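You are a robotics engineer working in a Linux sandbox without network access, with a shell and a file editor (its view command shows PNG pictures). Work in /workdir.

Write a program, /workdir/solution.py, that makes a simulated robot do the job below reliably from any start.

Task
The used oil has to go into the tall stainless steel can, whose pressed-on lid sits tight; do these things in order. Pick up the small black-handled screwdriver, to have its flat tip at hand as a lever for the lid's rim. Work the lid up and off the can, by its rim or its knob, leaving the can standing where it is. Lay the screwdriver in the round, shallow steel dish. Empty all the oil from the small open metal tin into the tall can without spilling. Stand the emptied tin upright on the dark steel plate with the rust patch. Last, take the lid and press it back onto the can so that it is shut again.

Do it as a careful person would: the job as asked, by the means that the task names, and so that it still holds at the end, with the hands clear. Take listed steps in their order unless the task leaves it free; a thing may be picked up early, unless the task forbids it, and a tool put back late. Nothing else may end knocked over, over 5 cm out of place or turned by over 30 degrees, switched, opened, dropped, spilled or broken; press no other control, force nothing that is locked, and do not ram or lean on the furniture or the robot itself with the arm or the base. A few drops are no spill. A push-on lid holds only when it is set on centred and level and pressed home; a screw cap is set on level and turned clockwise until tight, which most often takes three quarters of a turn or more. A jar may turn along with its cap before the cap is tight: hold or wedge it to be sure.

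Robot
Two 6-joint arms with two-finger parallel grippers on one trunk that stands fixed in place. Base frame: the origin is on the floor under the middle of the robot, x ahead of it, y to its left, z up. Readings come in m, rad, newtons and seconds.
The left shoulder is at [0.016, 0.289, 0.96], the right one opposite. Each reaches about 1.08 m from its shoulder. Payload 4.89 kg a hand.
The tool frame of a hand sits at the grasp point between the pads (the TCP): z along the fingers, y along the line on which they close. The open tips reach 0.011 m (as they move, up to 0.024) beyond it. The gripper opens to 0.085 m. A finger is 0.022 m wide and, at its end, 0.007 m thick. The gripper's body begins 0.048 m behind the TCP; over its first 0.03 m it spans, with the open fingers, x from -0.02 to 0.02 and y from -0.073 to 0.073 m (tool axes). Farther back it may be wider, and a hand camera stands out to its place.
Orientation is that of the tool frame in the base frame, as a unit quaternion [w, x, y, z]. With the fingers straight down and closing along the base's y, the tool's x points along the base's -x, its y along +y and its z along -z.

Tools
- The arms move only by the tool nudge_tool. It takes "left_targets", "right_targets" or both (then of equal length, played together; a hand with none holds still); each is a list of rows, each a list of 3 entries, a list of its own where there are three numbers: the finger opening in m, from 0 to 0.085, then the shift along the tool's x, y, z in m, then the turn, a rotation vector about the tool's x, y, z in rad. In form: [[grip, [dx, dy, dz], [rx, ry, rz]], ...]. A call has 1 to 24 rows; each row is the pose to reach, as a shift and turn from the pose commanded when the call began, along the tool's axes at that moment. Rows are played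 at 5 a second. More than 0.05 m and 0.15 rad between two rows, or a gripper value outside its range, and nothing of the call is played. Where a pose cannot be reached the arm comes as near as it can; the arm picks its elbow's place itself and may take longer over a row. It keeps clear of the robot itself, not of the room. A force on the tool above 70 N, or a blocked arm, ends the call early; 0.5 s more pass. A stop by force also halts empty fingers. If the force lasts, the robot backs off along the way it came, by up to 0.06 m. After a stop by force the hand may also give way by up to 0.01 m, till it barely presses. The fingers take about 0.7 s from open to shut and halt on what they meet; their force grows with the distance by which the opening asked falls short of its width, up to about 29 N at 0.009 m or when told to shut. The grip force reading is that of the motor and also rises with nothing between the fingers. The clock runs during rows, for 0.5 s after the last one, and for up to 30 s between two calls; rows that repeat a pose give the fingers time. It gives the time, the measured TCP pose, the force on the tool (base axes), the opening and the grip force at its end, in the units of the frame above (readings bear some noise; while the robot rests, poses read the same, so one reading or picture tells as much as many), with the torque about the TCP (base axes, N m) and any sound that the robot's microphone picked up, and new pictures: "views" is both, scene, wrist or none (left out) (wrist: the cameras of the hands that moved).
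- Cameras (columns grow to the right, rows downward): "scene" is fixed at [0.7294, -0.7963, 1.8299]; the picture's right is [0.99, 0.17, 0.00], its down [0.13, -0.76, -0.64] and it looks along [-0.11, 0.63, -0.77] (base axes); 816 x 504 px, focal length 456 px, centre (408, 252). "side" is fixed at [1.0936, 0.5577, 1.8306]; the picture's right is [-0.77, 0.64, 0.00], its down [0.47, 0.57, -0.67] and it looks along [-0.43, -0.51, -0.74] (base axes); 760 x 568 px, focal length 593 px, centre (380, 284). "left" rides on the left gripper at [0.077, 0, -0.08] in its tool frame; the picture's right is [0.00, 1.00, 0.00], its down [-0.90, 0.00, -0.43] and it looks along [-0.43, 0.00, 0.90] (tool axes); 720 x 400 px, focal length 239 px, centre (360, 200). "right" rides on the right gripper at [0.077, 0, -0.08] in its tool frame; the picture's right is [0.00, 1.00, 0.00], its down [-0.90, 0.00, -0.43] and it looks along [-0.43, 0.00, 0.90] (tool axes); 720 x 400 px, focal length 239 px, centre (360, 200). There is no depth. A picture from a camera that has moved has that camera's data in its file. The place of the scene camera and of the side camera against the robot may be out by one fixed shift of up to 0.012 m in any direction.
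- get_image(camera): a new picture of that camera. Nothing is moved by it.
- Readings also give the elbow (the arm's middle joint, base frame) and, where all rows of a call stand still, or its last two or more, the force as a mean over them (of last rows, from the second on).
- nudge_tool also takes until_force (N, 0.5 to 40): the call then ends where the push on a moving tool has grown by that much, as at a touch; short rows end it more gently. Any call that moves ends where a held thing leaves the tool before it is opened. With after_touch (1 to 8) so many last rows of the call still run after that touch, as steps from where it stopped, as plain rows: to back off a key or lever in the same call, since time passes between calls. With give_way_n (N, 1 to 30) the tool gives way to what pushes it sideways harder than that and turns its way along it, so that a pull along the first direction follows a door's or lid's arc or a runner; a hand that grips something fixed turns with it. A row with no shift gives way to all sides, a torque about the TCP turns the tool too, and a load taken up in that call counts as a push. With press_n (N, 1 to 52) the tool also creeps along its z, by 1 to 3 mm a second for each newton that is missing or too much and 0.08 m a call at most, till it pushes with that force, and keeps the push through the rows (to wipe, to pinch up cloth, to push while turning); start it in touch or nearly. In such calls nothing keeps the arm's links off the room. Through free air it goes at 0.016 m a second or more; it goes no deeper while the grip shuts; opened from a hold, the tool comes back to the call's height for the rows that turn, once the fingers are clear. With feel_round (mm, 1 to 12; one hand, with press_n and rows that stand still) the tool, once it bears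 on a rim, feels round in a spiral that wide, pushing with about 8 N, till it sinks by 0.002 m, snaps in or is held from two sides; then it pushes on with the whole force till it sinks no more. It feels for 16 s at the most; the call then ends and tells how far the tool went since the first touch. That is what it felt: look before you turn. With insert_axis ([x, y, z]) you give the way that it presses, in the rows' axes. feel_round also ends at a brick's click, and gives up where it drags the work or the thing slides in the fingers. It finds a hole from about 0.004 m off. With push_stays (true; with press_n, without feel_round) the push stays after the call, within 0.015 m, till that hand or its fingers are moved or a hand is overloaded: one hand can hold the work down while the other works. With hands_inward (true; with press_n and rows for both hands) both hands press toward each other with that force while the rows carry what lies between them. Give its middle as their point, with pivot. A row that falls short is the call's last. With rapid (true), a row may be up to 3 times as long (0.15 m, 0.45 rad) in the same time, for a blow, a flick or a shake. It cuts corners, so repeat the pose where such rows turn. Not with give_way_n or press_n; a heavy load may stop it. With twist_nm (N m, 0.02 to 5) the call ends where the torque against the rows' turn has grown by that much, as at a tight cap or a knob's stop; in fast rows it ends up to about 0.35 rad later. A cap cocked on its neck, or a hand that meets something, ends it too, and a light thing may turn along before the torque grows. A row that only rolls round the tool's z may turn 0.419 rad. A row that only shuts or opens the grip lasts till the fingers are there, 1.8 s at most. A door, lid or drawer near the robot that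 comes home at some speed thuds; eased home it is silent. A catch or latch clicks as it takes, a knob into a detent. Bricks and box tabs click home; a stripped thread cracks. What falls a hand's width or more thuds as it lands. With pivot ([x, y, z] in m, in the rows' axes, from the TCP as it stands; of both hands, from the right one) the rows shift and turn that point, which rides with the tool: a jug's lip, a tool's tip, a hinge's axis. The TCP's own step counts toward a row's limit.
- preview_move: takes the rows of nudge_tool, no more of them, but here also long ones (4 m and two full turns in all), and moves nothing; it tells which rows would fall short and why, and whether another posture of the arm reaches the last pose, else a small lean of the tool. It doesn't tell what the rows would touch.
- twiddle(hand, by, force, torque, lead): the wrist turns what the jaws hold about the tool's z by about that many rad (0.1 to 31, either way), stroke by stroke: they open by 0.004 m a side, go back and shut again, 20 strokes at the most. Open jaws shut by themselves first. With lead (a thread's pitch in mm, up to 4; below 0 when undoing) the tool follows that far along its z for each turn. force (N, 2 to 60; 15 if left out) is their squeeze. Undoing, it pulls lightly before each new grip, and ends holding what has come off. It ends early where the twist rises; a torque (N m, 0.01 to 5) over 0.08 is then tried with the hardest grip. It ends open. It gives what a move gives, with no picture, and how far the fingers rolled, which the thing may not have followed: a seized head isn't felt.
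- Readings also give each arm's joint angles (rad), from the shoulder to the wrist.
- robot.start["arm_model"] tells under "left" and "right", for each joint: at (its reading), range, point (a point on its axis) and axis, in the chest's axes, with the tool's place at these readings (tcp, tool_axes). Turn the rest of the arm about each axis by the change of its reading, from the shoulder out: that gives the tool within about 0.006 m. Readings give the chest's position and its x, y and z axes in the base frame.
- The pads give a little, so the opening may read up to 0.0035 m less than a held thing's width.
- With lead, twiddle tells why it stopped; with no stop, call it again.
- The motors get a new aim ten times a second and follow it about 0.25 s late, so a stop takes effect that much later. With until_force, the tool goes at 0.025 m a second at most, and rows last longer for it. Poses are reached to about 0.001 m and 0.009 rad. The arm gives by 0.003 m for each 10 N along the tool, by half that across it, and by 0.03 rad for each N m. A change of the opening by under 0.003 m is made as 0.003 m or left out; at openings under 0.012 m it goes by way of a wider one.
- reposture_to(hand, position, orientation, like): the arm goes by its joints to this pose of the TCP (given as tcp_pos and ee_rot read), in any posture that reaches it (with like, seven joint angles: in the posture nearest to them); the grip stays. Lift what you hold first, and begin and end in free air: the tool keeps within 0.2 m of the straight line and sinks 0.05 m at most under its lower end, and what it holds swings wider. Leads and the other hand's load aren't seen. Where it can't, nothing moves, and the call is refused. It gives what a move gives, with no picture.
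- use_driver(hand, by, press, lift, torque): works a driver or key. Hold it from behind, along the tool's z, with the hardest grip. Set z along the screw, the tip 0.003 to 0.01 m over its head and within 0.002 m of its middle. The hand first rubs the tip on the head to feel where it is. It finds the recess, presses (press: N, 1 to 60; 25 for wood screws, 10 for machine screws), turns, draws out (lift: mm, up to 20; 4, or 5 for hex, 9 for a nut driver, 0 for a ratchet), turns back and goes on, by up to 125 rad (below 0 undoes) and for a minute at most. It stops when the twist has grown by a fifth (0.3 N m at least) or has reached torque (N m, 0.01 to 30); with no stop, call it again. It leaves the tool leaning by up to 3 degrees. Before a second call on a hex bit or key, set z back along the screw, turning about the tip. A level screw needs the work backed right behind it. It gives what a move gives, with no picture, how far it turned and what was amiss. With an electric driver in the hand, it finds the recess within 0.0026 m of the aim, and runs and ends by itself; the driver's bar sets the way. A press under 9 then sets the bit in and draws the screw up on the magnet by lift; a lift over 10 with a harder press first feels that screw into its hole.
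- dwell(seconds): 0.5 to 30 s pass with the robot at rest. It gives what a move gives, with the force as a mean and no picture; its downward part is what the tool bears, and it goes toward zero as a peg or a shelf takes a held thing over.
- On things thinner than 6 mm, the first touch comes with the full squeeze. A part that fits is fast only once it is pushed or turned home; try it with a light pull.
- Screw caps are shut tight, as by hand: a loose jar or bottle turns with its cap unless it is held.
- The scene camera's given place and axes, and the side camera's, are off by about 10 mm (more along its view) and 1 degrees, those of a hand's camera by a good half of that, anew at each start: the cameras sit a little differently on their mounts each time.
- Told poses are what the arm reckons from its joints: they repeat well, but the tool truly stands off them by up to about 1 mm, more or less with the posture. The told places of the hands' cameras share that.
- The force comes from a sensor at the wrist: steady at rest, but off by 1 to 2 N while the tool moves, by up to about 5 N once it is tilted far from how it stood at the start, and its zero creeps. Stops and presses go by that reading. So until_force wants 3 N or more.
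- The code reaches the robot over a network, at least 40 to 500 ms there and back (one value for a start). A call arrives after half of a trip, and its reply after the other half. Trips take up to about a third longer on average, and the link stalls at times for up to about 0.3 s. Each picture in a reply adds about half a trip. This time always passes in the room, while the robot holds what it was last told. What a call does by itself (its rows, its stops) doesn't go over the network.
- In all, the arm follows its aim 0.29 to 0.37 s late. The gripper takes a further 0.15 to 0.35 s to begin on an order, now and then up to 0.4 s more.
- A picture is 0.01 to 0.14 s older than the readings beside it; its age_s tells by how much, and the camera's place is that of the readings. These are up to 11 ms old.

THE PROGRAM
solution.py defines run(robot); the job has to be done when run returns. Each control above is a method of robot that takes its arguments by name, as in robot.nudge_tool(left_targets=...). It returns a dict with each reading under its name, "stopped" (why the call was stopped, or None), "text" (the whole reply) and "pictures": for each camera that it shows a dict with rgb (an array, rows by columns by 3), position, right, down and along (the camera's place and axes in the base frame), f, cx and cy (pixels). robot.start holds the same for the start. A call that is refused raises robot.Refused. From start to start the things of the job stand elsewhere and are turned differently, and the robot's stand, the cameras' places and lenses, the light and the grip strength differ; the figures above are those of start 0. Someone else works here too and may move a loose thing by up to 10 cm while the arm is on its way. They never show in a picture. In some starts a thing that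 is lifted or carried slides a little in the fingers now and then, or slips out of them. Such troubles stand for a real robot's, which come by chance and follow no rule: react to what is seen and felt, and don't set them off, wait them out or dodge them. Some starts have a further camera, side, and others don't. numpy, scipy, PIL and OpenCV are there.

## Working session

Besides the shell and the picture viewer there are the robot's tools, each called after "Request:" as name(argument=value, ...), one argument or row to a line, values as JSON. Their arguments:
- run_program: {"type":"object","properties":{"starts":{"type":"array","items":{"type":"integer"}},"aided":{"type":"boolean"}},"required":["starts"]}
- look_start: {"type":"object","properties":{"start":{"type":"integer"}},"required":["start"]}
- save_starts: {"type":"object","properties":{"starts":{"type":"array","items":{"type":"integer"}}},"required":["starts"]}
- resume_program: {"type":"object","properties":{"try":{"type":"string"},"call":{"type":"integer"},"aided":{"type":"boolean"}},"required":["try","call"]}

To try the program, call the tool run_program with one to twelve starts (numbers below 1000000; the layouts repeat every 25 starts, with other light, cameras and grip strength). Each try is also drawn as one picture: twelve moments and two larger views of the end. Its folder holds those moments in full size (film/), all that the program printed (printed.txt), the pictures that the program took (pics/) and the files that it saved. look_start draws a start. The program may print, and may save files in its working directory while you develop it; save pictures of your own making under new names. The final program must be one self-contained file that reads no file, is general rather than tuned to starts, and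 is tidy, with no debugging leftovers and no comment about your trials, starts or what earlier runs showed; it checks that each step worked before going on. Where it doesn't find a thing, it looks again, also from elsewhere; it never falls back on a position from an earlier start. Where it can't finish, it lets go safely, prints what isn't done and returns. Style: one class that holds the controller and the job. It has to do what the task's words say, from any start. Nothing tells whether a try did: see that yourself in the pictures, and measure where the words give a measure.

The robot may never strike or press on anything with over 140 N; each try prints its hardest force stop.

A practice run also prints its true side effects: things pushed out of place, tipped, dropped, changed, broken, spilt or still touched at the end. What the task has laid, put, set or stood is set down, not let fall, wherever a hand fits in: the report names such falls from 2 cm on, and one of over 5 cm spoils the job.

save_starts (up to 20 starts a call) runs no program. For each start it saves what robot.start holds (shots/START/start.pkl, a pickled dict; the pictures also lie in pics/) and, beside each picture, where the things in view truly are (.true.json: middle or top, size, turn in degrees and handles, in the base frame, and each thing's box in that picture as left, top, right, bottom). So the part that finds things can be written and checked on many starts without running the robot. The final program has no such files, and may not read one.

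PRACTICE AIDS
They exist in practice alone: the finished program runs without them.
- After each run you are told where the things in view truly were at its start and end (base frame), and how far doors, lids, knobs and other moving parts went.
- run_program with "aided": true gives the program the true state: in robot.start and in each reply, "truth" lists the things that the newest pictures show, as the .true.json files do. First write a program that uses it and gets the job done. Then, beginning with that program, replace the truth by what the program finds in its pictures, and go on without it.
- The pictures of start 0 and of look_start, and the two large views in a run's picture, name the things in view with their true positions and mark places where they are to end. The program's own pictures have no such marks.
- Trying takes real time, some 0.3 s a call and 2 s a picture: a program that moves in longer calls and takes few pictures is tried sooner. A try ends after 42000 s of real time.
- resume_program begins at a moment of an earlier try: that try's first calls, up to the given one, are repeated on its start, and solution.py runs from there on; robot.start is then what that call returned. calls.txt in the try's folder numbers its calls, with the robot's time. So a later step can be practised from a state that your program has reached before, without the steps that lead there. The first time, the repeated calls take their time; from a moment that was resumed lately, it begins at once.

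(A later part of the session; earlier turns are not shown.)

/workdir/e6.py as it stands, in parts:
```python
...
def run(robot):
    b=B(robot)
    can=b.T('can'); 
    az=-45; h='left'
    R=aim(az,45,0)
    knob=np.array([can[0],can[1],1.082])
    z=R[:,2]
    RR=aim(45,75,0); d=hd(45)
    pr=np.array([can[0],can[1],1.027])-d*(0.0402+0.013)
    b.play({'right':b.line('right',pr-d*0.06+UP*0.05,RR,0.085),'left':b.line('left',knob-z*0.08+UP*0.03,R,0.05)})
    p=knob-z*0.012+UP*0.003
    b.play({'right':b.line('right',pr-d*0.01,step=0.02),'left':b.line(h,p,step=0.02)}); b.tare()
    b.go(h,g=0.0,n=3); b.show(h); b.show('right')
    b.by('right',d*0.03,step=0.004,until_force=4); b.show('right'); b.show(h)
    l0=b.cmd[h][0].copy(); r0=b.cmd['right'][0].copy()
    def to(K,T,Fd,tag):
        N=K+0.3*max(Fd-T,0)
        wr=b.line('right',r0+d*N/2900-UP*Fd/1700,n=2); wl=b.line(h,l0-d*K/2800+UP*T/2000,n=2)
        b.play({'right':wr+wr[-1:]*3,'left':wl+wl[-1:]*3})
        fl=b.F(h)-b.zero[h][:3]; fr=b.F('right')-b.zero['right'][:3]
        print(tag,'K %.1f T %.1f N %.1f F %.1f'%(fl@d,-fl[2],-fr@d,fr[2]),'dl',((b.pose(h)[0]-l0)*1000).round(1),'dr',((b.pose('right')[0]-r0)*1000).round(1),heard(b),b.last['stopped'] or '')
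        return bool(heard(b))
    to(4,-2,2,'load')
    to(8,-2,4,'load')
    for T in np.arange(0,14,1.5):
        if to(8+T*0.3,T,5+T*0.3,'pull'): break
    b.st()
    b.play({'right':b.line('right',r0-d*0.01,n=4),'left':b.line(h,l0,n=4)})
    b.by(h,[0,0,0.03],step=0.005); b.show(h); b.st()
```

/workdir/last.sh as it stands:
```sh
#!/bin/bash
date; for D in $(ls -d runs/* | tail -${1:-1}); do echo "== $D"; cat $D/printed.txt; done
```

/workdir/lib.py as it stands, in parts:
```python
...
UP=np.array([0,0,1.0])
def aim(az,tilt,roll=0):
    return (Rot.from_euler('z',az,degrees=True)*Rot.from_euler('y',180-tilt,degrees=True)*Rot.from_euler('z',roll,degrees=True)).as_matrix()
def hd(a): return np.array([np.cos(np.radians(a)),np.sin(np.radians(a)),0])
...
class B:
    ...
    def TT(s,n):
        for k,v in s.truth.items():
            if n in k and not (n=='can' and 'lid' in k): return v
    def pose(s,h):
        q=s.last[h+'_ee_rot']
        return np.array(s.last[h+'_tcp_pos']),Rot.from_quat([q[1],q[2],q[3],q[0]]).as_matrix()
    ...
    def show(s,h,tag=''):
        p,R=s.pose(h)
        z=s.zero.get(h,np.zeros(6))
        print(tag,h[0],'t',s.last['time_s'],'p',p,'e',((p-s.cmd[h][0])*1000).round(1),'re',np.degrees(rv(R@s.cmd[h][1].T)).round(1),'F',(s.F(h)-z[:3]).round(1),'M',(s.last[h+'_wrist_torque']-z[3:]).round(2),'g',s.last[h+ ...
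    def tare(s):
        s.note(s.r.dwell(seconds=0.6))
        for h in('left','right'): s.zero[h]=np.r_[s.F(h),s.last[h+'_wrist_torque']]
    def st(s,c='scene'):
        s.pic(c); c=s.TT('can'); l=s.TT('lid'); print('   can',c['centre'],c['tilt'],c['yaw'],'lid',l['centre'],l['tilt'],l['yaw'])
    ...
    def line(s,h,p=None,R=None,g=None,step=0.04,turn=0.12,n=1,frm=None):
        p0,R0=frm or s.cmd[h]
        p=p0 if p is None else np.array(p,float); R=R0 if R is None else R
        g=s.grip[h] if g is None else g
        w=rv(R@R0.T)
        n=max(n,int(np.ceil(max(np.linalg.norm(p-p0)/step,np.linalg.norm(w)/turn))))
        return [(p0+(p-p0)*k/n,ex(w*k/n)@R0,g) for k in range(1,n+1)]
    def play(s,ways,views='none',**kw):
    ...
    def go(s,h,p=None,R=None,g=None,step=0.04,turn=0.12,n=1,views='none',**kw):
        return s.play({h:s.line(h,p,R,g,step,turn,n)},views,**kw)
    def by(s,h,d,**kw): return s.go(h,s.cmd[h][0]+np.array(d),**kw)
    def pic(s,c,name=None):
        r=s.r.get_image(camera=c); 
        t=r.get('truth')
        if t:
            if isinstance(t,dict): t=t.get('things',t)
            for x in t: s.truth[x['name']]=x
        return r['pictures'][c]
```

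Request:
run_program(
  starts=[0,25,7,11],
  aided=true,
)

```text
start 0: the program ran to its end; ended at 25 s after 16 calls; force stops 0; side effects: none; picture: runs/010_start0/film.png
truly, at the start (base frame, m): small screwdriver middle [0.696, -0.101, 0.886], turned 99.0 degrees; stainless rag can middle [0.851, 0.011, 0.971], turned 83.0 degrees; steel parts dish middle [0.757, -0.436, 0.901], turned -166.0 degrees; open oil tin middle [0.725, 0.203, 0.901], turned -106.0 degrees; rusty steel plate middle [0.752, 0.38, 0.885], turned 12.0 degrees; rag can lid middle [0.851, 0.011, 1.064], turned 83.0 degrees
truly, at the end (base frame, m): small screwdriver middle [0.696, -0.101, 0.886], turned 99.0 degrees; stainless rag can middle [0.852, 0.011, 0.971], turned 82.0 degrees; steel parts dish middle [0.757, -0.436, 0.901], turned -166.0 degrees; open oil tin middle [0.725, 0.203, 0.901], turned -106.0 degrees; rusty steel plate middle [0.752, 0.38, 0.885], turned 12.0 degrees; rag can lid middle [0.852, 0.01, 1.094], turned 83.0 degrees; rough steel block middle [0.98, -0.01, 0.895], turned -90.0 degrees; coarse buffing disc middle [0.995, -0.175, 0.885], turned -90.0 degrees; medium buffing disc middle [0.972, -0.285, 0.885], turned -90.0 degrees; tarnished copper bar middle [1.095, -0.188, 0.888], turned -33.0 degrees; plastic rinsing cup middle [1.155, 0.07, 0.918], turned -90.0 degrees; fine buffing disc middle [1.022, -0.325, 0.885], turned -90.0 degrees; tarnished brass block middle [1.095, -0.265, 0.89], turned -128.0 degrees; bright steel plate middle [0.975, 0.325, 0.886], turned -101.0 degrees; oil brush middle [1.105, 0.25, 0.886], turned -107.0 degrees
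 l t 8.1 p [0.8452 0.0175 1.0939] e [0.2 0.5 0.4] re [ 0.  -0.   0.1] F [0.5 0.9 0. ] M [-0.03  0.    0.01] g 0.0228 28.5 
 r t 8.1 p [ 0.8067 -0.0341  1.0272] e [ 0.4 -0.4  0.2] re [ 0.1  0.1 -0.2] F [ 0.3  0.  -0.1] M [ 0.02 -0.01  0.03] g 0.0851 0.1 
 r t 9.7 p [ 0.8151 -0.025   1.0267] e [0. 0. 0.] re [0. 0. 0.] F [-1.   0.4 -0.9] M [ 0.06 -0.08  0.07] g 0.0851 0.6 stopped in row 5 (right hand): the force on the tool changed by as muc
 l t 9.7 p [0.8454 0.0176 1.0938] e [0.4 0.6 0.3] re [ 0.1 -0.2  0.1] F [2.2 0.4 0.1] M [-0.02 -0.06  0.  ] g 0.0228 29.1 stopped in row 5 (right hand): the force on the tool changed by as muc
load K 4.1 T -1.7 N 2.5 F 0.5 dl [0.3 0.5 0.3] dr [ 0.   0.4 -0.2] [] 
load K 8.1 T -1.4 N 8.8 F 2.6 dl [0.3 0.6 0.3] dr [ 0.2  0.7 -0.2] [] 
pull K 7.1 T 0.1 N 7.1 F 3.0 dl [0.3 0.5 0.4] dr [ 0.2  0.6 -0.2] [] 
pull K 8.2 T 0.3 N 9.1 F 4.5 dl [-0.1  0.1  0.5] dr [ 0.   0.3 -0.3] [] 
pull K 8.5 T 0.1 N 9.0 F 4.4 dl [-0.2  0.1  0.5] dr [ 0.   0.3 -0.4] [] 
pull K 7.6 T 2.2 N 8.8 F 4.1 dl [ 0.2 -0.1  0.6] dr [ 0.2  0.2 -0.5] [] 
pull K 6.9 T 0.2 N 6.8 F 2.7 dl [-1.  -0.6  2.8] dr [ 1.2  0.4 -1.7] ['heard: pop'] 
   can [0.852, 0.011, 0.971] 0 82.0 lid [0.85, 0.01, 1.067] 2 83.0
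 l t 25.4 p [0.8454 0.0171 1.1238] e [0.4 0.1 0.3] re [ 0.  -0.   0.1] F [ 0.   0.4 -2.1] M [-0.1  -0.06 -0.05] g 0.0228 28.7 
   can [0.852, 0.011, 0.971] 0 82.0 lid [0.852, 0.01, 1.094] 1 83.0

start 25: the program ran to its end; ended at 40 s after 21 calls; force stops 0; side effects: rag can was pushed out of place; picture: runs/010_start25/film.png
truly, at the start (base frame, m): small screwdriver middle [0.696, -0.101, 0.886], turned 99.0 degrees; stainless rag can middle [0.851, 0.011, 0.971], turned 83.0 degrees; steel parts dish middle [0.757, -0.436, 0.901], turned -166.0 degrees; open oil tin middle [0.725, 0.203, 0.901], turned -106.0 degrees; rusty steel plate middle [0.752, 0.38, 0.885], turned 12.0 degrees; rag can lid middle [0.851, 0.011, 1.064], turned 83.0 degrees
truly, at the end (base frame, m): small screwdriver middle [0.696, -0.101, 0.886], turned 99.0 degrees; stainless rag can middle [0.853, 0.012, 1.0], turned 82.0 degrees; steel parts dish middle [0.757, -0.436, 0.901], turned -166.0 degrees; open oil tin middle [0.725, 0.203, 0.901], turned -106.0 degrees; rusty steel plate middle [0.752, 0.38, 0.885], turned 12.0 degrees; rag can lid middle [0.852, 0.012, 1.094], turned 83.0 degrees; rough steel block middle [0.98, -0.01, 0.895], turned -90.0 degrees; coarse buffing disc middle [0.995, -0.175, 0.885], turned -90.0 degrees; medium buffing disc middle [0.972, -0.285, 0.885], turned -90.0 degrees; tarnished copper bar middle [1.095, -0.188, 0.888], turned -33.0 degrees; plastic rinsing cup middle [1.155, 0.07, 0.918], turned -90.0 degrees; fine buffing disc middle [1.022, -0.325, 0.885], turned -90.0 degrees; tarnished brass block middle [1.095, -0.265, 0.89], turned -128.0 degrees; bright steel plate middle [0.975, 0.325, 0.886], turned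 -101.0 degrees; oil brush middle [1.105, 0.25, 0.886], turned -107.0 degrees
 l t 9.3 p [0.845  0.0171 1.0932] e [ 0.   0.1 -0.3] re [ 0.1  0.  -0. ] F [0.1 0.1 0.2] M [-0.01  0.03 -0.02] g 0.0227 21.5 
 r t 9.3 p [ 0.8062 -0.0339  1.0261] e [-0.1 -0.2 -0.9] re [-0.  0.  0.] F [ 0.1 -0.2  0.3] M [-0.02  0.03  0.03] g 0.0851 0.0 
 r t 11.3 p [ 0.8157 -0.0237  1.0257] e [0. 0. 0.] re [0. 0. 0.] F [-0.1  1.   0.2] M [-0.07  0.03 -0.11] g 0.0851 0.1 stopped in row 6 (right hand): the force on the tool changed by as muc
 l t 11.3 p [0.846  0.0187 1.0931] e [ 1.   1.7 -0.4] re [ 0.2 -0.  -0.1] F [ 0.8  1.3 -0.2] M [ 0.08 -0.06  0.01] g 0.0227 21.9 stopped in row 6 (right hand): the force on the tool changed by as muc
load K 4.5 T -1.6 N 2.4 F 1.1 dl [ 0.8  1.2 -0.3] dr [ 0.5 -0.1  0.3] [] 
load K 8.4 T -1.1 N 8.2 F 2.6 dl [ 0.6  1.2 -0.3] dr [0.8 0.5 0.2] [] 
pull K 8.5 T 0.2 N 9.1 F 2.8 dl [ 0.5  1.2 -0.3] dr [0.7 0.5 0.2] [] 
pull K 8.6 T 0.3 N 9.3 F 2.5 dl [ 0.5  1.2 -0.3] dr [0.7 0.5 0.2] [] 
pull K 8.6 T 1.6 N 9.2 F 4.6 dl [0.6 0.8 0. ] dr [0.7 0.5 0.2] [] 
pull K 8.7 T 3.3 N 9.5 F 4.7 dl [0.5 0.8 0. ] dr [0.7 0.5 0.2] [] 
pull K 8.4 T 4.9 N 9.7 F 5.1 dl [0.4 0.7 0. ] dr [0.6 0.4 0.2] [] 
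pull K 8.4 T 4.8 N 9.5 F 4.7 dl [0.4 0.7 0.1] dr [0.6 0.5 0.2] [] 
pull K 9.3 T 5.5 N 10.2 F 6.5 dl [-0.2  0.2  0.6] dr [0.3 0.2 0. ] [] 
pull K 8.8 T 6.1 N 10.4 F 6.6 dl [-0.2  0.3  0.6] dr [0.3 0.2 0. ] [] 
pull K 8.2 T 6.7 N 8.8 F 5.2 dl [-0.6  0.1  1.5] dr [ 0.3  0.4 -0.5] [] 
pull K 8.1 T 6.1 N 8.7 F 5.6 dl [-0.6  0.1  1.5] dr [ 0.3  0.4 -0.6] [] 
   can [0.853, 0.013, 0.973] 2 82.0 lid [0.851, 0.012, 1.066] 2 83.0
 l t 39.2 p [0.8454 0.0181 1.1226] e [ 0.4  1.1 -0.9] re [ 0.2  0.1 -0.1] F [ 0.1  0.  -4.6] M [0.04 0.04 0.01] g 0.0227 21.9 
   can [0.853, 0.013, 1.0] 1 82.0 lid [0.852, 0.012, 1.094] 1 83.0

start 7: the program ran to its end; ended at 31 s after 18 calls; force stops 0; side effects: none; picture: runs/010_start7/film.png
truly, at the start (base frame, m): small screwdriver middle [0.68, -0.138, 0.886], turned 20.0 degrees; stainless rag can middle [0.743, -0.019, 0.971], turned -138.0 degrees; steel parts dish middle [0.702, -0.391, 0.901], turned 45.0 degrees; open oil tin middle [0.758, 0.187, 0.901], turned -89.0 degrees; rusty steel plate middle [0.711, 0.383, 0.885], turned 172.0 degrees; rag can lid middle [0.743, -0.019, 1.064], turned -138.0 degrees
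truly, at the end (base frame, m): small screwdriver middle [0.68, -0.138, 0.886], turned 20.0 degrees; stainless rag can middle [0.745, -0.018, 0.971], turned -138.0 degrees; steel parts dish middle [0.702, -0.391, 0.901], turned 45.0 degrees; open oil tin middle [0.758, 0.187, 0.901], turned -89.0 degrees; rusty steel plate middle [0.711, 0.383, 0.885], turned 172.0 degrees; rag can lid middle [0.745, -0.018, 1.094], turned -138.0 degrees; rough steel block middle [0.93, -0.06, 0.895], turned -90.0 degrees; coarse buffing disc middle [0.945, -0.225, 0.885], turned -90.0 degrees; medium buffing disc middle [0.922, -0.335, 0.885], turned -90.0 degrees; tarnished copper bar middle [1.045, -0.238, 0.888], turned -33.0 degrees; bright steel plate middle [0.925, 0.275, 0.886], turned -101.0 degrees; plastic rinsing cup middle [1.105, 0.02, 0.918], turned -90.0 degrees; fine buffing disc middle [0.972, -0.375, 0.885], turned -90.0 degrees; oil brush middle [1.055, 0.2, 0.886], turned -107.0 degrees; tarnished brass block middle [1.045, -0.315, 0.89], turned -128.0 degrees
 l t 8.5 p [ 0.7367 -0.0125  1.0941] e [-0.3  0.5  0.6] re [0.1 0.1 0.4] F [-1.  -0.4  2.2] M [-0.07 -0.02  0.  ] g 0.0227 23.6 
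 r t 8.5 p [ 0.6981 -0.0643  1.0277] e [-0.2 -0.6  0.7] re [ 0.  -0.   0.2] F [ 0.3 -0.1  0.4] M [-0.04  0.04  0.04] g 0.0851 0.0 
 r t 10.4 p [ 0.7079 -0.0534  1.0267] e [0. 0. 0.] re [0. 0. 0.] F [-0.2  0.3 -0.4] M [ 0.03 -0.03 -0.01] g 0.0851 0.0 stopped in row 6 (right hand): the force on the tool changed by as muc
 l t 10.4 p [ 0.7375 -0.0113  1.0942] e [0.5 1.7 0.7] re [0.1 0.1 0.3] F [1.6 1.  0.4] M [ 0.05 -0.08  0.01] g 0.0227 23.4 stopped in row 6 (right hand): the force on the tool changed by as muc
load K 4.4 T -1.8 N 4.6 F 1.2 dl [0.7 1.5 0.8] dr [0.4 0.  0.2] [] 
load K 8.4 T -2.0 N 9.0 F 2.9 dl [0.6 1.4 0.8] dr [0.5 0.  0.1] [] 
pull K 8.2 T -0.1 N 9.1 F 3.1 dl [0.6 1.  0.6] dr [ 0.5 -0.1  0.1] [] 
pull K 8.3 T -0.2 N 9.0 F 5.0 dl [0.6 1.  0.6] dr [0.5 0.  0. ] [] 
pull K 8.1 T 1.6 N 9.1 F 5.1 dl [0.4 1.2 0.6] dr [0.4 0.  0. ] [] 
pull K 8.1 T 3.4 N 9.3 F 5.1 dl [0.6 0.7 0.7] dr [ 0.5 -0.2  0. ] [] 
pull K 7.9 T 3.7 N 9.5 F 4.9 dl [0.6 0.7 0.8] dr [ 0.5 -0.2  0. ] [] 
pull K 9.3 T 5.2 N 10.6 F 5.3 dl [-0.3  0.7  1.1] dr [ 0.1 -0.4  0. ] [] 
pull K 8.3 T 2.1 N 8.3 F 4.4 dl [-0.2  0.1  3.9] dr [ 1.3  0.5 -1.4] ['heard: pop'] 
   can [0.745, -0.017, 0.971] 0 -138.0 lid [0.744, -0.019, 1.068] 1 -138.0
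 l t 31.0 p [ 0.738  -0.0123  1.1236] e [1.  0.7 0.1] re [0.2 0.2 0.2] F [-0.6  0.1 -1.3] M [-0.01 -0.06  0.02] g 0.0227 23.6 
   can [0.745, -0.018, 0.971] 0 -138.0 lid [0.745, -0.018, 1.094] 0 -138.0

start 11: the program ran to its end; ended at 39 s after 21 calls; force stops 0; side effects: rag can was pushed out of place; picture: runs/010_start11/film.png
truly, at the start (base frame, m): small screwdriver middle [0.701, -0.187, 0.886], turned -60.0 degrees; stainless rag can middle [0.736, -0.017, 0.971], turned 35.0 degrees; steel parts dish middle [0.744, -0.345, 0.901], turned 11.0 degrees; open oil tin middle [0.696, 0.154, 0.901], turned 155.0 degrees; rusty steel plate middle [0.749, 0.507, 0.885], turned -95.0 degrees; rag can lid middle [0.736, -0.017, 1.064], turned 35.0 degrees
truly, at the end (base frame, m): small screwdriver middle [0.701, -0.187, 0.886], turned -60.0 degrees; stainless rag can middle [0.738, -0.013, 1.0], turned 34.0 degrees; steel parts dish middle [0.744, -0.345, 0.901], turned 11.0 degrees; open oil tin middle [0.696, 0.154, 0.901], turned 155.0 degrees; rusty steel plate middle [0.749, 0.507, 0.885], turned -95.0 degrees; rag can lid middle [0.738, -0.014, 1.093], turned 34.0 degrees; rough steel block middle [0.93, -0.01, 0.895], turned -90.0 degrees; coarse buffing disc middle [0.945, -0.175, 0.885], turned -90.0 degrees; medium buffing disc middle [0.922, -0.285, 0.885], turned -90.0 degrees; tarnished copper bar middle [1.045, -0.188, 0.888], turned -33.0 degrees; fine buffing disc middle [0.972, -0.325, 0.885], turned -90.0 degrees; tarnished brass block middle [1.045, -0.265, 0.89], turned -128.0 degrees; plastic rinsing cup middle [1.105, 0.07, 0.918], turned -90.0 degrees
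 l t 8.8 p [ 0.73   -0.0103  1.0937] e [0.  0.7 0.2] re [ 0.  -0.1 -0. ] F [-0.6 -1.2  1.2] M [ 0.01  0.08 -0.03] g 0.0225 42.4 
 r t 8.8 p [ 0.6906 -0.0618  1.0265] e [-0.7 -0.1 -0.5] re [-0.1 -0.1  0.2] F [-0.2 -0.1 -0.4] M [ 0.04 -0.05 -0.03] g 0.0853 0.0 
 r t 11.0 p [ 0.7037 -0.0501  1.0265] e [0. 0. 0.] re [0. 0. 0.] F [-0.8  0.1 -1.2] M [ 0.13 -0.13 -0.11] g 0.0853 0.1 stopped in row 7 (right hand): the force on the tool changed by as muc
 l t 11.0 p [ 0.7312 -0.0083  1.0934] e [ 1.2  2.7 -0.1] re [ 0.4 -0.4  0.3] F [1.1 1.3 0.9] M [ 0.11 -0.07  0.03] g 0.0225 42.6 stopped in row 7 (right hand): the force on the tool changed by as muc
load K 4.2 T -2.5 N 3.7 F 0.0 dl [0.4 2.7 0. ] dr [-0.4  0.3 -0.5] [] 
load K 8.7 T -2.1 N 9.8 F 2.4 dl [0.5 2.7 0. ] dr [-0.2  0.5 -0.6] [] 
pull K 7.4 T -0.5 N 7.9 F 3.0 dl [0.4 2.3 0.1] dr [-0.4  0.3 -0.7] [] 
pull K 7.4 T -0.6 N 8.1 F 2.7 dl [0.4 2.3 0. ] dr [-0.4  0.3 -0.8] [] 
pull K 8.1 T 1.5 N 10.0 F 2.8 dl [0.5 2.2 0. ] dr [-0.3  0.2 -0.8] [] 
pull K 8.2 T 3.0 N 10.5 F 3.5 dl [0.3 2.1 0.3] dr [-0.3  0.5 -1.6] [] 
pull K 7.9 T 3.2 N 10.4 F 3.4 dl [0.3 2.1 0.3] dr [-0.4  0.5 -1.7] [] 
pull K 8.9 T 4.7 N 11.7 F 3.0 dl [-0.1  1.6  0.5] dr [-0.6  0.2 -1.6] [] 
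pull K 8.9 T 4.7 N 11.5 F 3.2 dl [-0.1  1.6  0.5] dr [-0.6  0.2 -1.6] [] 
pull K 8.2 T 6.2 N 9.5 F 3.1 dl [-0.2  1.8  1.1] dr [-0.5  1.  -2. ] [] 
pull K 9.0 T 6.3 N 10.2 F 3.8 dl [-0.5  1.5  1.8] dr [-0.5  0.5 -2.6] [] 
pull K 8.0 T 6.6 N 9.1 F 3.1 dl [-0.3  1.4  2.1] dr [-0.3  0.7 -3. ] [] 
   can [0.74, -0.012, 0.973] 2 35.0 lid [0.737, -0.014, 1.066] 2 35.0
 l t 38.5 p [ 0.7302 -0.0088  1.1229] e [ 0.2  2.2 -0.6] re [ 0.4 -0.1  0.4] F [-0.4 -0.4 -5.2] M [ 0.06 -0.02  0.05] g 0.0225 42.5 
   can [0.738, -0.013, 1.0] 1 34.0 lid [0.738, -0.014, 1.093] 1 34.0
```

```bash
cd /workdir; python3 - <<'E'
s=open('e6.py').read()
a=s.index("    to(4,-2,2"); b=s.index("    b.st()")
s=s[:a]+'''    for K in (8,16,24,30): to(K,-4,K*0.35,'load')
    for T in np.arange(0,16,1.5):
        if to(30,T,11+T*0.3,'pull'): break
'''+s[b:]
open('e6.py','w').write(s)
E
cat lib.py e6.py > solution.py
```

```text
(no output)
```

Request:
run_program(
  starts=[25,11,7],
  aided=true,
)

```text
start 25: the program ran to its end; ended at 34 s after 18 calls; force stops 0; side effects: none; picture: runs/011_start25/film.png
truly, at the start (base frame, m): small screwdriver middle [0.696, -0.101, 0.886], turned 99.0 degrees; stainless rag can middle [0.851, 0.011, 0.971], turned 83.0 degrees; steel parts dish middle [0.757, -0.436, 0.901], turned -166.0 degrees; open oil tin middle [0.725, 0.203, 0.901], turned -106.0 degrees; rusty steel plate middle [0.752, 0.38, 0.885], turned 12.0 degrees; rag can lid middle [0.851, 0.011, 1.064], turned 83.0 degrees
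truly, at the end (base frame, m): small screwdriver middle [0.696, -0.101, 0.886], turned 99.0 degrees; stainless rag can middle [0.855, 0.015, 0.971], turned 83.0 degrees; steel parts dish middle [0.757, -0.436, 0.901], turned -166.0 degrees; open oil tin middle [0.725, 0.203, 0.901], turned -106.0 degrees; rusty steel plate middle [0.752, 0.38, 0.885], turned 12.0 degrees; rag can lid middle [0.852, 0.012, 1.094], turned 83.0 degrees; rough steel block middle [0.98, -0.01, 0.895], turned -90.0 degrees; coarse buffing disc middle [0.995, -0.175, 0.885], turned -90.0 degrees; medium buffing disc middle [0.972, -0.285, 0.885], turned -90.0 degrees; tarnished copper bar middle [1.095, -0.188, 0.888], turned -33.0 degrees; plastic rinsing cup middle [1.155, 0.07, 0.918], turned -90.0 degrees; fine buffing disc middle [1.022, -0.325, 0.885], turned -90.0 degrees; tarnished brass block middle [1.095, -0.265, 0.89], turned -128.0 degrees; bright steel plate middle [0.975, 0.325, 0.886], turned -101.0 degrees; oil brush middle [1.105, 0.25, 0.886], turned -107.0 degrees
 l t 9.1 p [0.8448 0.0172 1.0931] e [-0.2  0.2 -0.4] re [0.1 0.2 0.1] F [-0.8 -0.3 -0.1] M [ 0.03 -0.09  0.04] g 0.0227 20.8 
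 r t 9.1 p [ 0.8056 -0.0339  1.0262] e [-0.7 -0.2 -0.8] re [ 0.1 -0.  -0.1] F [ 0.  -0.2  0.2] M [-0.02  0.01  0.03] g 0.0851 0.0 
 r t 11.1 p [ 0.8159 -0.0232  1.0258] e [0. 0. 0.] re [0. 0. 0.] F [-0.4  1.6  0.5] M [-0.11  0.04 -0.13] g 0.0851 0.2 stopped in row 6 (right hand): the force on the tool changed by as muc
 l t 11.1 p [0.8458 0.0185 1.0931] e [ 0.8  1.5 -0.4] re [0.1 0.  0.1] F [1.2 1.3 0.1] M [ 0.06 -0.05 -0.01] g 0.0227 22.2 stopped in row 6 (right hand): the force on the tool changed by as muc
load K 8.2 T -3.5 N 7.6 F 1.3 dl [ 0.3  1.2 -0.3] dr [ 0.1 -0.2  0.1] [] 
load K 15.0 T -3.3 N 15.8 F 4.0 dl [ 0.1  1.1 -0.3] dr [ 0.4 -0.1  0. ] [] 
load K 21.8 T -2.8 N 24.9 F 4.6 dl [ 0.   1.4 -0.3] dr [ 0.8  0.4 -0.1] [] 
load K 27.1 T -4.9 N 30.8 F 5.7 dl [-0.5  1.2  0.1] dr [0.8 0.8 0. ] [] 
pull K 25.0 T -1.9 N 28.3 F 7.9 dl [-0.8  1.3  0.7] dr [0.8 1.  0. ] [] 
pull K 25.1 T -1.1 N 28.5 F 8.0 dl [-1.   1.2  0.8] dr [0.6 1.  0. ] [] 
pull K 25.4 T 0.1 N 29.1 F 9.5 dl [-0.9  0.8  0.9] dr [0.7 0.7 0. ] [] 
pull K 25.5 T 0.5 N 29.7 F 9.6 dl [-0.9  0.8  1. ] dr [0.7 0.8 0. ] [] 
pull K 22.5 T 1.0 N 25.5 F 8.3 dl [-2.1  0.   2. ] dr [ 1.8  1.3 -0.5] ['heard: pop'] 
   can [0.855, 0.015, 0.974] 3 82.0 lid [0.85, 0.012, 1.066] 3 83.0
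 l t 33.2 p [0.846  0.0176 1.1226] e [ 1.   0.6 -0.9] re [0.1 0.2 0.1] F [ 0.2 -0.5 -1.4] M [0.04 0.01 0.  ] g 0.0227 22.4 
   can [0.855, 0.015, 0.971] 0 83.0 lid [0.852, 0.012, 1.094] 1 83.0

start 11: the program ran to its end; ended at 35 s after 19 calls; force stops 0; side effects: none; picture: runs/011_start11/film.png
truly, at the start (base frame, m): small screwdriver middle [0.701, -0.187, 0.886], turned -60.0 degrees; stainless rag can middle [0.736, -0.017, 0.971], turned 35.0 degrees; steel parts dish middle [0.744, -0.345, 0.901], turned 11.0 degrees; open oil tin middle [0.696, 0.154, 0.901], turned 155.0 degrees; rusty steel plate middle [0.749, 0.507, 0.885], turned -95.0 degrees; rag can lid middle [0.736, -0.017, 1.064], turned 35.0 degrees
truly, at the end (base frame, m): small screwdriver middle [0.701, -0.187, 0.886], turned -60.0 degrees; stainless rag can middle [0.739, -0.013, 0.971], turned 34.0 degrees; steel parts dish middle [0.744, -0.345, 0.901], turned 11.0 degrees; open oil tin middle [0.696, 0.154, 0.901], turned 155.0 degrees; rusty steel plate middle [0.749, 0.507, 0.885], turned -95.0 degrees; rag can lid middle [0.737, -0.015, 1.094], turned 33.0 degrees; rough steel block middle [0.93, -0.01, 0.895], turned -90.0 degrees; coarse buffing disc middle [0.945, -0.175, 0.885], turned -90.0 degrees; medium buffing disc middle [0.922, -0.285, 0.885], turned -90.0 degrees; tarnished copper bar middle [1.045, -0.188, 0.888], turned -33.0 degrees; fine buffing disc middle [0.972, -0.325, 0.885], turned -90.0 degrees; tarnished brass block middle [1.045, -0.265, 0.89], turned -128.0 degrees; plastic rinsing cup middle [1.105, 0.07, 0.918], turned -90.0 degrees
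 l t 8.8 p [ 0.73   -0.011   1.0936] e [ 0.  -0.   0.1] re [ 0.1 -0.1 -0.1] F [-0.9 -1.   0.7] M [ 0.02  0.04 -0.02] g 0.0225 42.4 
 r t 8.8 p [ 0.6909 -0.0612  1.0265] e [-0.4  0.5 -0.5] re [-0.1  0.2  0. ] F [-0.3 -0.1 -0.3] M [ 0.03 -0.05 -0.02] g 0.0853 0.0 
 r t 10.9 p [ 0.7028 -0.0507  1.0266] e [0. 0. 0.] re [0. 0. 0.] F [-0.4 -0.5 -1.3] M [ 0.17 -0.14 -0.05] g 0.0853 0.3 stopped in row 7 (right hand): the force on the tool changed by as muc
 l t 10.9 p [ 0.7306 -0.0093  1.0935] e [0.6 1.7 0. ] re [ 0.4 -0.3  0.3] F [1.2 1.2 0.6] M [ 0.1  -0.04  0.03] g 0.0225 42.6 stopped in row 7 (right hand): the force on the tool changed by as muc
load K 7.8 T -3.8 N 8.9 F 1.8 dl [0.3 1.6 0. ] dr [ 0.   0.4 -0.2] [] 
load K 15.1 T -3.5 N 18.6 F 3.7 dl [-0.2  1.7 -0.1] dr [-0.1  0.6 -0.7] [] 
load K 20.8 T -3.7 N 25.6 F 7.4 dl [-0.4  1.3  0. ] dr [-0.1  0.6 -0.9] [] 
load K 27.1 T -3.7 N 33.7 F 8.5 dl [-0.5  1.6 -0.1] dr [ 0.1  0.9 -1. ] [] 
pull K 25.8 T -0.0 N 32.4 F 9.0 dl [-0.8  1.4  0.3] dr [-0.3  0.7 -1. ] [] 
pull K 25.3 T -0.0 N 32.0 F 8.9 dl [-0.6  1.5  0.3] dr [-0.1  0.8 -1. ] [] 
pull K 23.8 T 0.5 N 30.3 F 9.3 dl [-0.8  1.3  1. ] dr [ 0.3  1.1 -0.7] [] 
pull K 24.3 T 2.1 N 30.9 F 10.8 dl [-0.7  1.3  1. ] dr [ 0.3  1.2 -0.8] [] 
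pull K 24.4 T 2.2 N 30.7 F 11.0 dl [-0.7  1.3  1. ] dr [ 0.3  1.2 -0.8] [] 
pull K 21.5 T 3.1 N 25.0 F 9.8 dl [-1.6  0.1  2. ] dr [ 1.   2.3 -2.4] ['heard: pop'] 
   can [0.74, -0.011, 0.973] 2 35.0 lid [0.736, -0.015, 1.066] 2 35.0
 l t 34.6 p [ 0.7304 -0.01    1.1231] e [ 0.4  1.  -0.4] re [ 0.3 -0.2  0.1] F [-0.9  0.3 -1.9] M [-0.04 -0.12  0.03] g 0.0225 42.4 
   can [0.739, -0.013, 0.971] 0 34.0 lid [0.737, -0.015, 1.094] 1 33.0

start 7: the program ran to its end; ended at 28 s after 16 calls; force stops 0; side effects: none; picture: runs/011_start7/film.png
truly, at the start (base frame, m): small screwdriver middle [0.68, -0.138, 0.886], turned 20.0 degrees; stainless rag can middle [0.743, -0.019, 0.971], turned -138.0 degrees; steel parts dish middle [0.702, -0.391, 0.901], turned 45.0 degrees; open oil tin middle [0.758, 0.187, 0.901], turned -89.0 degrees; rusty steel plate middle [0.711, 0.383, 0.885], turned 172.0 degrees; rag can lid middle [0.743, -0.019, 1.064], turned -138.0 degrees
truly, at the end (base frame, m): small screwdriver middle [0.68, -0.138, 0.886], turned 20.0 degrees; stainless rag can middle [0.746, -0.017, 0.971], turned -138.0 degrees; steel parts dish middle [0.702, -0.391, 0.901], turned 45.0 degrees; open oil tin middle [0.758, 0.187, 0.901], turned -89.0 degrees; rusty steel plate middle [0.711, 0.383, 0.885], turned 172.0 degrees; rag can lid middle [0.745, -0.018, 1.094], turned -138.0 degrees; rough steel block middle [0.93, -0.06, 0.895], turned -90.0 degrees; coarse buffing disc middle [0.945, -0.225, 0.885], turned -90.0 degrees; medium buffing disc middle [0.922, -0.335, 0.885], turned -90.0 degrees; tarnished copper bar middle [1.045, -0.238, 0.888], turned -33.0 degrees; bright steel plate middle [0.925, 0.275, 0.886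], turned -101.0 degrees; plastic rinsing cup middle [1.105, 0.02, 0.918], turned -90.0 degrees; fine buffing disc middle [0.972, -0.375, 0.885], turned -90.0 degrees; oil brush middle [1.055, 0.2, 0.886], turned -107.0 degrees; tarnished brass block middle [1.045, -0.315, 0.89], turned -128.0 degrees
 l t 8.5 p [ 0.7367 -0.0125  1.0941] e [-0.3  0.5  0.6] re [0.1 0.1 0.4] F [-1.  -0.4  2.2] M [-0.07 -0.02  0.  ] g 0.0227 23.6 
 r t 8.5 p [ 0.6981 -0.0643  1.0277] e [-0.2 -0.6  0.7] re [ 0.  -0.   0.2] F [ 0.3 -0.1  0.4] M [-0.04  0.04  0.04] g 0.0851 0.0 
 r t 10.4 p [ 0.7079 -0.0534  1.0267] e [0. 0. 0.] re [0. 0. 0.] F [-0.2  0.3 -0.4] M [ 0.03 -0.03 -0.01] g 0.0851 0.0 stopped in row 6 (right hand): the force on the tool changed by as muc
 l t 10.4 p [ 0.7375 -0.0113  1.0942] e [0.5 1.7 0.7] re [0.1 0.1 0.3] F [1.6 1.  0.4] M [ 0.05 -0.08  0.01] g 0.0227 23.4 stopped in row 6 (right hand): the force on the tool changed by as muc
load K 8.7 T -3.6 N 8.8 F 0.6 dl [0.5 1.4 0.8] dr [0.4 0.  0.2] [] 
load K 15.9 T -3.6 N 18.0 F 4.2 dl [0.2 1.4 0.8] dr [0.5 0.3 0.1] [] 
load K 23.3 T -3.7 N 27.2 F 5.8 dl [-0.1  1.   0.8] dr [1.  0.8 0. ] [] 
load K 26.2 T -3.0 N 31.0 F 9.4 dl [-0.3  1.1  0.8] dr [ 1.   1.  -0.1] [] 
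pull K 25.8 T -1.1 N 31.0 F 9.5 dl [-0.3  1.1  0.8] dr [ 1.   1.  -0.1] [] 
pull K 26.0 T 0.4 N 31.0 F 9.5 dl [-0.3  1.   0.9] dr [ 1.   1.  -0.1] [] 
pull K 22.8 T 0.5 N 25.8 F 11.3 dl [-1.1 -0.   2.2] dr [ 2.2  1.6 -0.1] ['heard: pop'] 
   can [0.746, -0.015, 0.973] 2 -137.0 lid [0.743, -0.018, 1.066] 2 -137.0
 l t 27.4 p [ 0.7377 -0.0124  1.1237] e [0.7 0.6 0.2] re [0.2 0.2 0.2] F [-0.4  0.9 -1.5] M [-0.1  -0.05 -0.05] g 0.0227 23.9 
   can [0.746, -0.017, 0.971] 0 -138.0 lid [0.745, -0.018, 1.094] 1 -138.0
```

```bash
cd /workdir; cat >> lib.py <<'E'
def heard(b):
    return [l for l in b.last['text'].split('\n') if l.startswith('heard')]
def frame(x,z):
    z=z/np.linalg.norm(z); x=x-z*(x@z); x/=np.linalg.norm(x)
    return np.column_stack([x,np.cross(z,x),z])
def wrap(a): return (a+180)%360-180
E
cat > e7.py <<'E'
def pick(b):
    sd=b.TT('screwdriver'); c=np.array(sd['centre']); yaw=sd['yaw']
    s=hd(yaw); g=c-s*0.008; g[2]=0.9045
    roll=wrap(180-yaw)
    way=[]
    p0=b.cmd['right'][0]
    n=22
    for k in range(1,n+1): way.append((p0+(g+UP*0.25-p0)*k/n,aim(0,0,roll*k/n),0.035))
    b.play({'right':way})
    b.go('right',g+UP*0.01); b.go('right',g,n=3,views='wrist'); b.show('right')
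    b.go('right',g=0.0,n=3); b.show('right')
    b.by('right',[0,0,0.25],views='wrist')
    return roll
def lever_R(delta,beta,gamma=20):
    u=hd(90+delta); t=hd(delta); be=np.radians(beta); ga=np.radians(gamma)
    s=np.cos(be)*u-np.sin(be)*UP; n=np.sin(be)*u+np.cos(be)*UP
    return frame(s,np.cos(ga)*t-np.sin(ga)*n)
TIP=np.array([0.0485,0,0.018])
def run(robot):
    b=B(robot)
    can=b.T('can'); can[2]=0
    roll=pick(b)
    delta=30; u=hd(90+delta)
    p0=b.cmd['right'][0]
    b.play({'right':[(p0,aim(0,0,roll+(90-delta-roll)*k/20),0.0) for k in range(1,21)]})
    RL=aim(delta-90,62,0)
    pl=can+UP*1.027+u*(0.0402+0.015)
    R=lever_R(delta,-5,25)
    tip=can+UP*1.034-u*0.0585
    b.play({'right':b.line('right',tip-u*0.04-R@TIP+UP*0.05,R),'left':b.line('left',pl+u*0.05+UP*0.12,RL)})
    b.play({'right':b.line('right',tip-u*0.01-R@TIP),'left':b.line('left',pl+u*0.02)})
    b.go('left',pl+u*0.002,n=3)
    b.tare()
    b.pic('right'); b.pic('side'); b.st()
    b.by('right',u*0.03,step=0.004,until_force=4); b.show('right'); b.show('left')
    for i in range(2):
        b.play({'right':b.line('right',b.cmd['right'][0]+u*0.002,n=2),'left':b.line('left',b.cmd['left'][0]-u*0.002-UP*0.001,n=2)}); b.show('right'); b.show('left')
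    b.pic('right'); b.st()
    for i in range(12):
        b.by('right',[0,0,0.0015],n=3); b.show('right',i); b.show('left')
        p,R=b.pose('right'); print('      tip',p+R@TIP, np.linalg.norm((p+R@TIP-can)[:2]))
        if i%3==2: b.pic('right'); b.st()
        if heard(b): break
    b.pic('right'); b.st()
E
cat lib.py e7.py > solution.py
```

```text
(no output)
```

Request:
run_program(
  starts=[25],
  aided=true,
)

```text
start 25: the program ran to its end; ended at 56 s after 40 calls; force stops 0; side effects: rag can is still touched; small driver is still touched; picture: runs/012_start25/film.png
truly, at the start (base frame, m): small screwdriver middle [0.696, -0.101, 0.886], turned 99.0 degrees; stainless rag can middle [0.851, 0.011, 0.971], turned 83.0 degrees; steel parts dish middle [0.757, -0.436, 0.901], turned -166.0 degrees; open oil tin middle [0.725, 0.203, 0.901], turned -106.0 degrees; rusty steel plate middle [0.752, 0.38, 0.885], turned 12.0 degrees; rag can lid middle [0.851, 0.011, 1.064], turned 83.0 degrees
truly, at the end (base frame, m): small screwdriver middle [0.897, -0.069, 1.046], turned 120.0 degrees; stainless rag can middle [0.852, 0.012, 0.975], turned 84.0 degrees; steel parts dish middle [0.757, -0.436, 0.901], turned -166.0 degrees; open oil tin middle [0.725, 0.203, 0.901], turned -106.0 degrees; rusty steel plate middle [0.752, 0.38, 0.885], turned 12.0 degrees; rag can lid middle [0.848, 0.018, 1.068], turned 84.0 degrees; rough steel block middle [0.98, -0.01, 0.895], turned -90.0 degrees; coarse buffing disc middle [0.995, -0.175, 0.885], turned -90.0 degrees; medium buffing disc middle [0.972, -0.285, 0.885], turned -90.0 degrees; tarnished copper bar middle [1.095, -0.188, 0.888], turned -33.0 degrees;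 tarnished brass block middle [1.095, -0.265, 0.89], turned -128.0 degrees; fine buffing disc middle [1.022, -0.325, 0.885], turned -90.0 degrees; bright steel plate middle [0.975, 0.325, 0.886], turned -101.0 degrees; plastic rinsing cup middle [1.155, 0.07, 0.918], turned -90.0 degrees; oil brush middle [1.105, 0.25, 0.886], turned -107.0 degrees; safety goggles middle [1.275, -0.23, 0.917], turned -114.0 degrees
[ 0.8874 -0.0853  1.044 ] e [ 2.3 -4.6 -1.2] re [-0.5  0.  -0.4] F [ 3.9 -7.4 -4. ] M [-0.19 -0.1  -0.17] g 0.0128 22.1 
 l t 43.6 p [0.8233 0.0602 1.0267] e [-1.1  3.1  1.7] re [-0.4 -0.   0.3] F [-4.2  7.9  3.7] M [-0.07  0.   -0.05] g 0.0858 0.2 
      tip [ 0.8775 -0.0347  1.0401] 0.05280856739122507
   can [0.85, 0.016, 0.971] 0 84.0 lid [0.85, 0.016, 1.064] 0 84.0
6 r t 45.8 p [ 0.887  -0.0852  1.0449] e [ 1.9 -4.5 -1.8] re [-0.5  0.  -0.6] F [ 4.7 -8.  -3.7] M [-0.19 -0.07 -0.2 ] g 0.0128 21.4 
 l t 45.8 p [0.8232 0.0604 1.0267] e [-1.2  3.3  1.7] re [-0.3  0.1  0.2] F [-4.9  8.2  3.5] M [-0.07 -0.03 -0.06] g 0.0858 1.1 
      tip [ 0.8772 -0.0345  1.0411] 0.052555191738402916
7 r t 47.4 p [ 0.8876 -0.0849  1.0461] e [ 2.5 -4.2 -2.1] re [-0.5  0.  -0.4] F [ 3.6 -6.7 -4.2] M [-0.26 -0.08 -0.24] g 0.0128 22.4 
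 l t 47.4 p [0.8234 0.0604 1.0267] e [-1.   3.3  1.7] re [-0.4  0.   0.3] F [-4.2  7.7  3.4] M [-0.06 -0.05  0.03] g 0.0858 0.6 
      tip [ 0.8777 -0.0343  1.0422] 0.052564340926393914
8 r t 48.9 p [ 0.8875 -0.0849  1.0483] e [ 2.4 -4.2 -1.4] re [-0.5  0.1 -0.4] F [ 3.6 -7.2 -4.5] M [-0.2  -0.12 -0.16] g 0.0128 21.6 
 l t 48.9 p [0.8234 0.0604 1.0268] e [-1.   3.3  1.8] re [-0.4  0.   0.3] F [-4.3  7.9  4.2] M [-0.05 -0.07  0.07] g 0.0858 0.1 
      tip [ 0.8776 -0.0343  1.0444] 0.052491479206686495
   can [0.851, 0.015, 0.973] 2 84.0 lid [0.849, 0.017, 1.066] 2 84.0
9 r t 51.2 p [ 0.8878 -0.0847  1.0501] e [ 2.7 -4.  -1.1] re [-0.5  0.1 -0.4] F [ 3.2 -7.  -5.1] M [-0.14 -0.19 -0.15] g 0.0128 21.8 
 l t 51.2 p [0.8235 0.0604 1.0268] e [-0.9  3.3  1.8] re [-0.4  0.   0.3] F [-4.1  8.1  4. ] M [-0.06 -0.06  0.07] g 0.0858 0.1 
      tip [ 0.8779 -0.0341  1.0462] 0.05247196136303153
10 r t 52.7 p [ 0.8876 -0.0844  1.0514] e [ 2.5 -3.7 -1.3] re [-0.5  0.1 -0.4] F [ 3.2 -6.4 -4.7] M [-0.22 -0.15 -0.23] g 0.0128 21.5 
 l t 52.7 p [0.8235 0.0604 1.0268] e [-0.9  3.3  1.8] re [-0.4  0.   0.3] F [-4.   8.2  3.6] M [-0.08 -0.08  0.07] g 0.0858 0.5 
      tip [ 0.8777 -0.0338  1.0475] 0.052111873273023336
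11 r t 54.3 p [ 0.8873 -0.0847  1.0536] e [ 2.2 -4.  -0.6] re [-0.5 -0.1 -0.3] F [ 3.9 -6.3 -4.3] M [-0.14 -0.13 -0.15] g 0.0128 21.9 
 l t 54.3 p [0.8234 0.0601 1.0267] e [-1.   3.   1.7] re [-0.4 -0.   0.2] F [-3.7  7.5  3.8] M [-0.03  0.   -0.06] g 0.0858 0.1 
      tip [ 0.8773 -0.0341  1.0497] 0.05220772200393028
   can [0.852, 0.012, 0.975] 4 84.0 lid [0.848, 0.018, 1.068] 4 84.0
   can [0.852, 0.012, 0.975] 4 84.0 lid [0.848, 0.018, 1.068] 4 84.0
```

```bash
cd /workdir; ./last.sh | head -36; D=$(ls -d runs/* | tail -1); ls $D/pics | grep png | tr '\n' ' '
```

```text
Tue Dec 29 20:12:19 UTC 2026
== runs/012_start25
 r t 9.1 p [ 0.6971 -0.1089  0.9044] e [-0.2  0.  -0.1] re [-0.1  0.2  0.2] F [0.  0.2 0.4] M [-0.04  0.   -0.01] g 0.0355 0.0 
 r t 11.2 p [ 0.6975 -0.1091  0.9048] e [ 0.2 -0.2  0.3] re [-0.1  0.1  0.2] F [0.9 0.1 2.9] M [-0.03 -0.05 -0.01] g 0.0128 22.0 
   can [0.851, 0.011, 0.971] 0 83.0 lid [0.851, 0.011, 1.064] 0 83.0
 r t 30.1 p [ 0.8871 -0.0842  1.0362] e [0. 0. 0.] re [0. 0. 0.] F [ 0.7 -1.3 -0.9] M [ 0.05 -0.07  0.01] g 0.0128 21.9 stopped in row 7 (right hand): the force on the tool changed by as muc
 l t 30.1 p [0.8223 0.0617 1.027 ] e [-0.1  1.2  0. ] re [-0.2  0.2  0.2] F [-1.   2.2  0.1] M [ 0.03  0.01 -0.08] g 0.0851 0.2 stopped in row 7 (right hand): the force on the tool changed by as muc
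 r t 31.4 p [ 0.887  -0.085   1.0369] e [ 0.9 -2.5  0.7] re [-0.  -0.  -0.1] F [ 1.1 -4.  -0.8] M [ 0.02 -0.12 -0.07] g 0.0128 21.5 
 l t 31.4 p [0.8226 0.0606 1.0267] e [-0.8  1.8  0.7] re [-0.2  0.1  0.3] F [-2.9  4.2  1.5] M [-0.01  0.01 -0.05] g 0.0858 0.4 
 r t 32.7 p [ 0.8868 -0.0851  1.037 ] e [ 1.7 -4.4  0.8] re [-0.2  0.  -0.3] F [ 3.8 -8.  -0.7] M [ 0.01 -0.12 -0.14] g 0.0128 21.9 
 l t 32.7 p [0.8229 0.0605 1.0266] e [-1.5  3.4  1.6] re [-0.4  0.1  0.1] F [-5.5  8.4  3.6] M [-0.06  0.01 -0.08] g 0.0858 0.5 
   can [0.849, 0.016, 0.971] 0 84.0 lid [0.849, 0.016, 1.064] 0 84.0
0 r t 34.9 p [ 0.8868 -0.0851  1.0372] e [ 1.7 -4.4 -0.5] re [-0.2 -0.  -0.5] F [ 4.1 -7.5 -2.2] M [-0.06 -0.15 -0.15] g 0.0128 21.2 
 l t 34.9 p [0.8229 0.0604 1.0266] e [-1.5  3.3  1.6] re [-0.4  0.1  0.1] F [-5.3  8.2  3.4] M [-0.1   0.01 -0.1 ] g 0.0858 0.4 
      tip [ 0.877  -0.0344  1.0336] 0.05233801484633865
1 r t 36.5 p [ 0.8869 -0.0857  1.0375] e [ 1.8 -5.  -1.7] re [-0.3  0.  -0.4] F [ 4.2 -7.5 -3.5] M [-0.15 -0.15 -0.17] g 0.0128 21.7 
 l t 36.5 p [0.823  0.0602 1.0266] e [-1.4  3.1  1.6] re [-0.4 -0.   0.3] F [-5.1  7.8  3.8] M [-0.05  0.01 -0.06] g 0.0858 0.3 
      tip [ 0.877  -0.0351  1.0338] 0.052887303058431215
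2 r t 38.0 p [ 0.8873 -0.0852  1.0387] e [ 2.2 -4.5 -2. ] re [-0.7 -0.  -0.5] F [ 4.2 -8.3 -4.9] M [-0.19 -0.2  -0.2 ] g 0.0128 21.4 
 l t 38.0 p [0.823  0.0604 1.0266] e [-1.4  3.3  1.6] re [-0.4 -0.   0.3] F [-5.6  8.4  4. ] M [-0.07 -0.01  0.02] g 0.0858 0.4 
      tip [ 0.8775 -0.0346  1.0347] 0.05270526477116906
   can [0.85, 0.016, 0.971] 0 84.0 lid [0.849, 0.016, 1.064] 0 84.0
3 r t 40.5 p [ 0.8871 -0.0852  1.04  ] e [ 2.  -4.5 -2.2] re [-0.5  0.  -0.6] F [ 5.1 -7.7 -4.5] M [-0.2  -0.14 -0.22] g 0.0128 22.1 
 l t 40.5 p [0.8231 0.0603 1.0266] e [-1.3  3.2  1.6] re [-0.4 -0.   0.3] F [-5.3  8.2  3.6] M [-0.07 -0.04 -0.05] g 0.0858 0.3 
      tip [ 0.8773 -0.0345  1.0362] 0.05260516265287048
4 r t 42.0 p [ 0.8872 -0.0852  1.0414] e [ 2.1 -4.5 -2.3] re [-0.5  0.  -0.6] F [ 4.2 -7.1 -4.8] M [-0.2  -0.18 -0.24] g 0.0128 21.5 
 l t 42.0 p [0.8231 0.0604 1.0266] e [-1.3  3.3  1.6] re [-0.4 -0.   0.3] F [-5.   7.8  3.5] M [-0.07 -0.03  0.03] g 0.0858 0.2 
      tip [ 0.8774 -0.0345  1.0376] 0.052655276058621366
5 r t 43.6 p [ 0.8874 -0.0853  1.044 ] e [ 2.3 -4.6 -1.2] re [-0.5  0.  -0.4] F [ 3.9 -7.4 -4. ] M [-0.19 -0.1  -0.17] g 0.0128 22.1 
 l t 43.6 p [0.8233 0.0602 1.0267] e [-1.1  3.1  1.7] re [-0.4 -0.   0.3] F [-4.2  7.9  3.7] M [-0.07  0.   -0.05] g 0.0858 0.2 
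      tip [ 0.8775 -0.0347  1.0401] 0.05280856739122507
   can [0.85, 0.016, 0.971] 0 84.0 lid [0.85, 0.016, 1.064] 0 84.0
6 r t 45.8 p [ 0.887  -0.0852  1.0449] e [ 1.9 -4.5 -1.8] re [-0.5  0.  -0.6] F [ 4.7 -8.  -3.7] M [-0.19 -0.07 -0.2 ] g 0.0128 21.4 
 l t 45.8 p [0.8232 0.0604 1.0267] e [-1.2  3.3  1.7] re [-0.3  0.1  0.2] F [-4.9  8.2  3.5] M [-0.07 -0.03 -0.06] g 0.0858 1.1 
      tip [ 0.8772 -0.0345  1.0411] 0.052555191738402916
7 r t 47.4 p [ 0.8876 -0.0849  1.0461] e [ 2.5 -4.2 -2.1] re [-0.5  0.  -0.4] F [ 3.6 -6.7 -4.2] M [-0.26 -0.08 -0.24] g 0.0128 22.4 
000_left.png 000_right.png 000_scene.png 000_side.png 004_right.png 007_right.png 015_right.png 016_side.png 017_scene.png 021_right.png 023_scene.png 027_right.png 029_scene.png 033_right.png 035_scene.png 039_right.png 040_scene.png 044_right.png 045_scene.png 046_right.png 047_scene.png 
```

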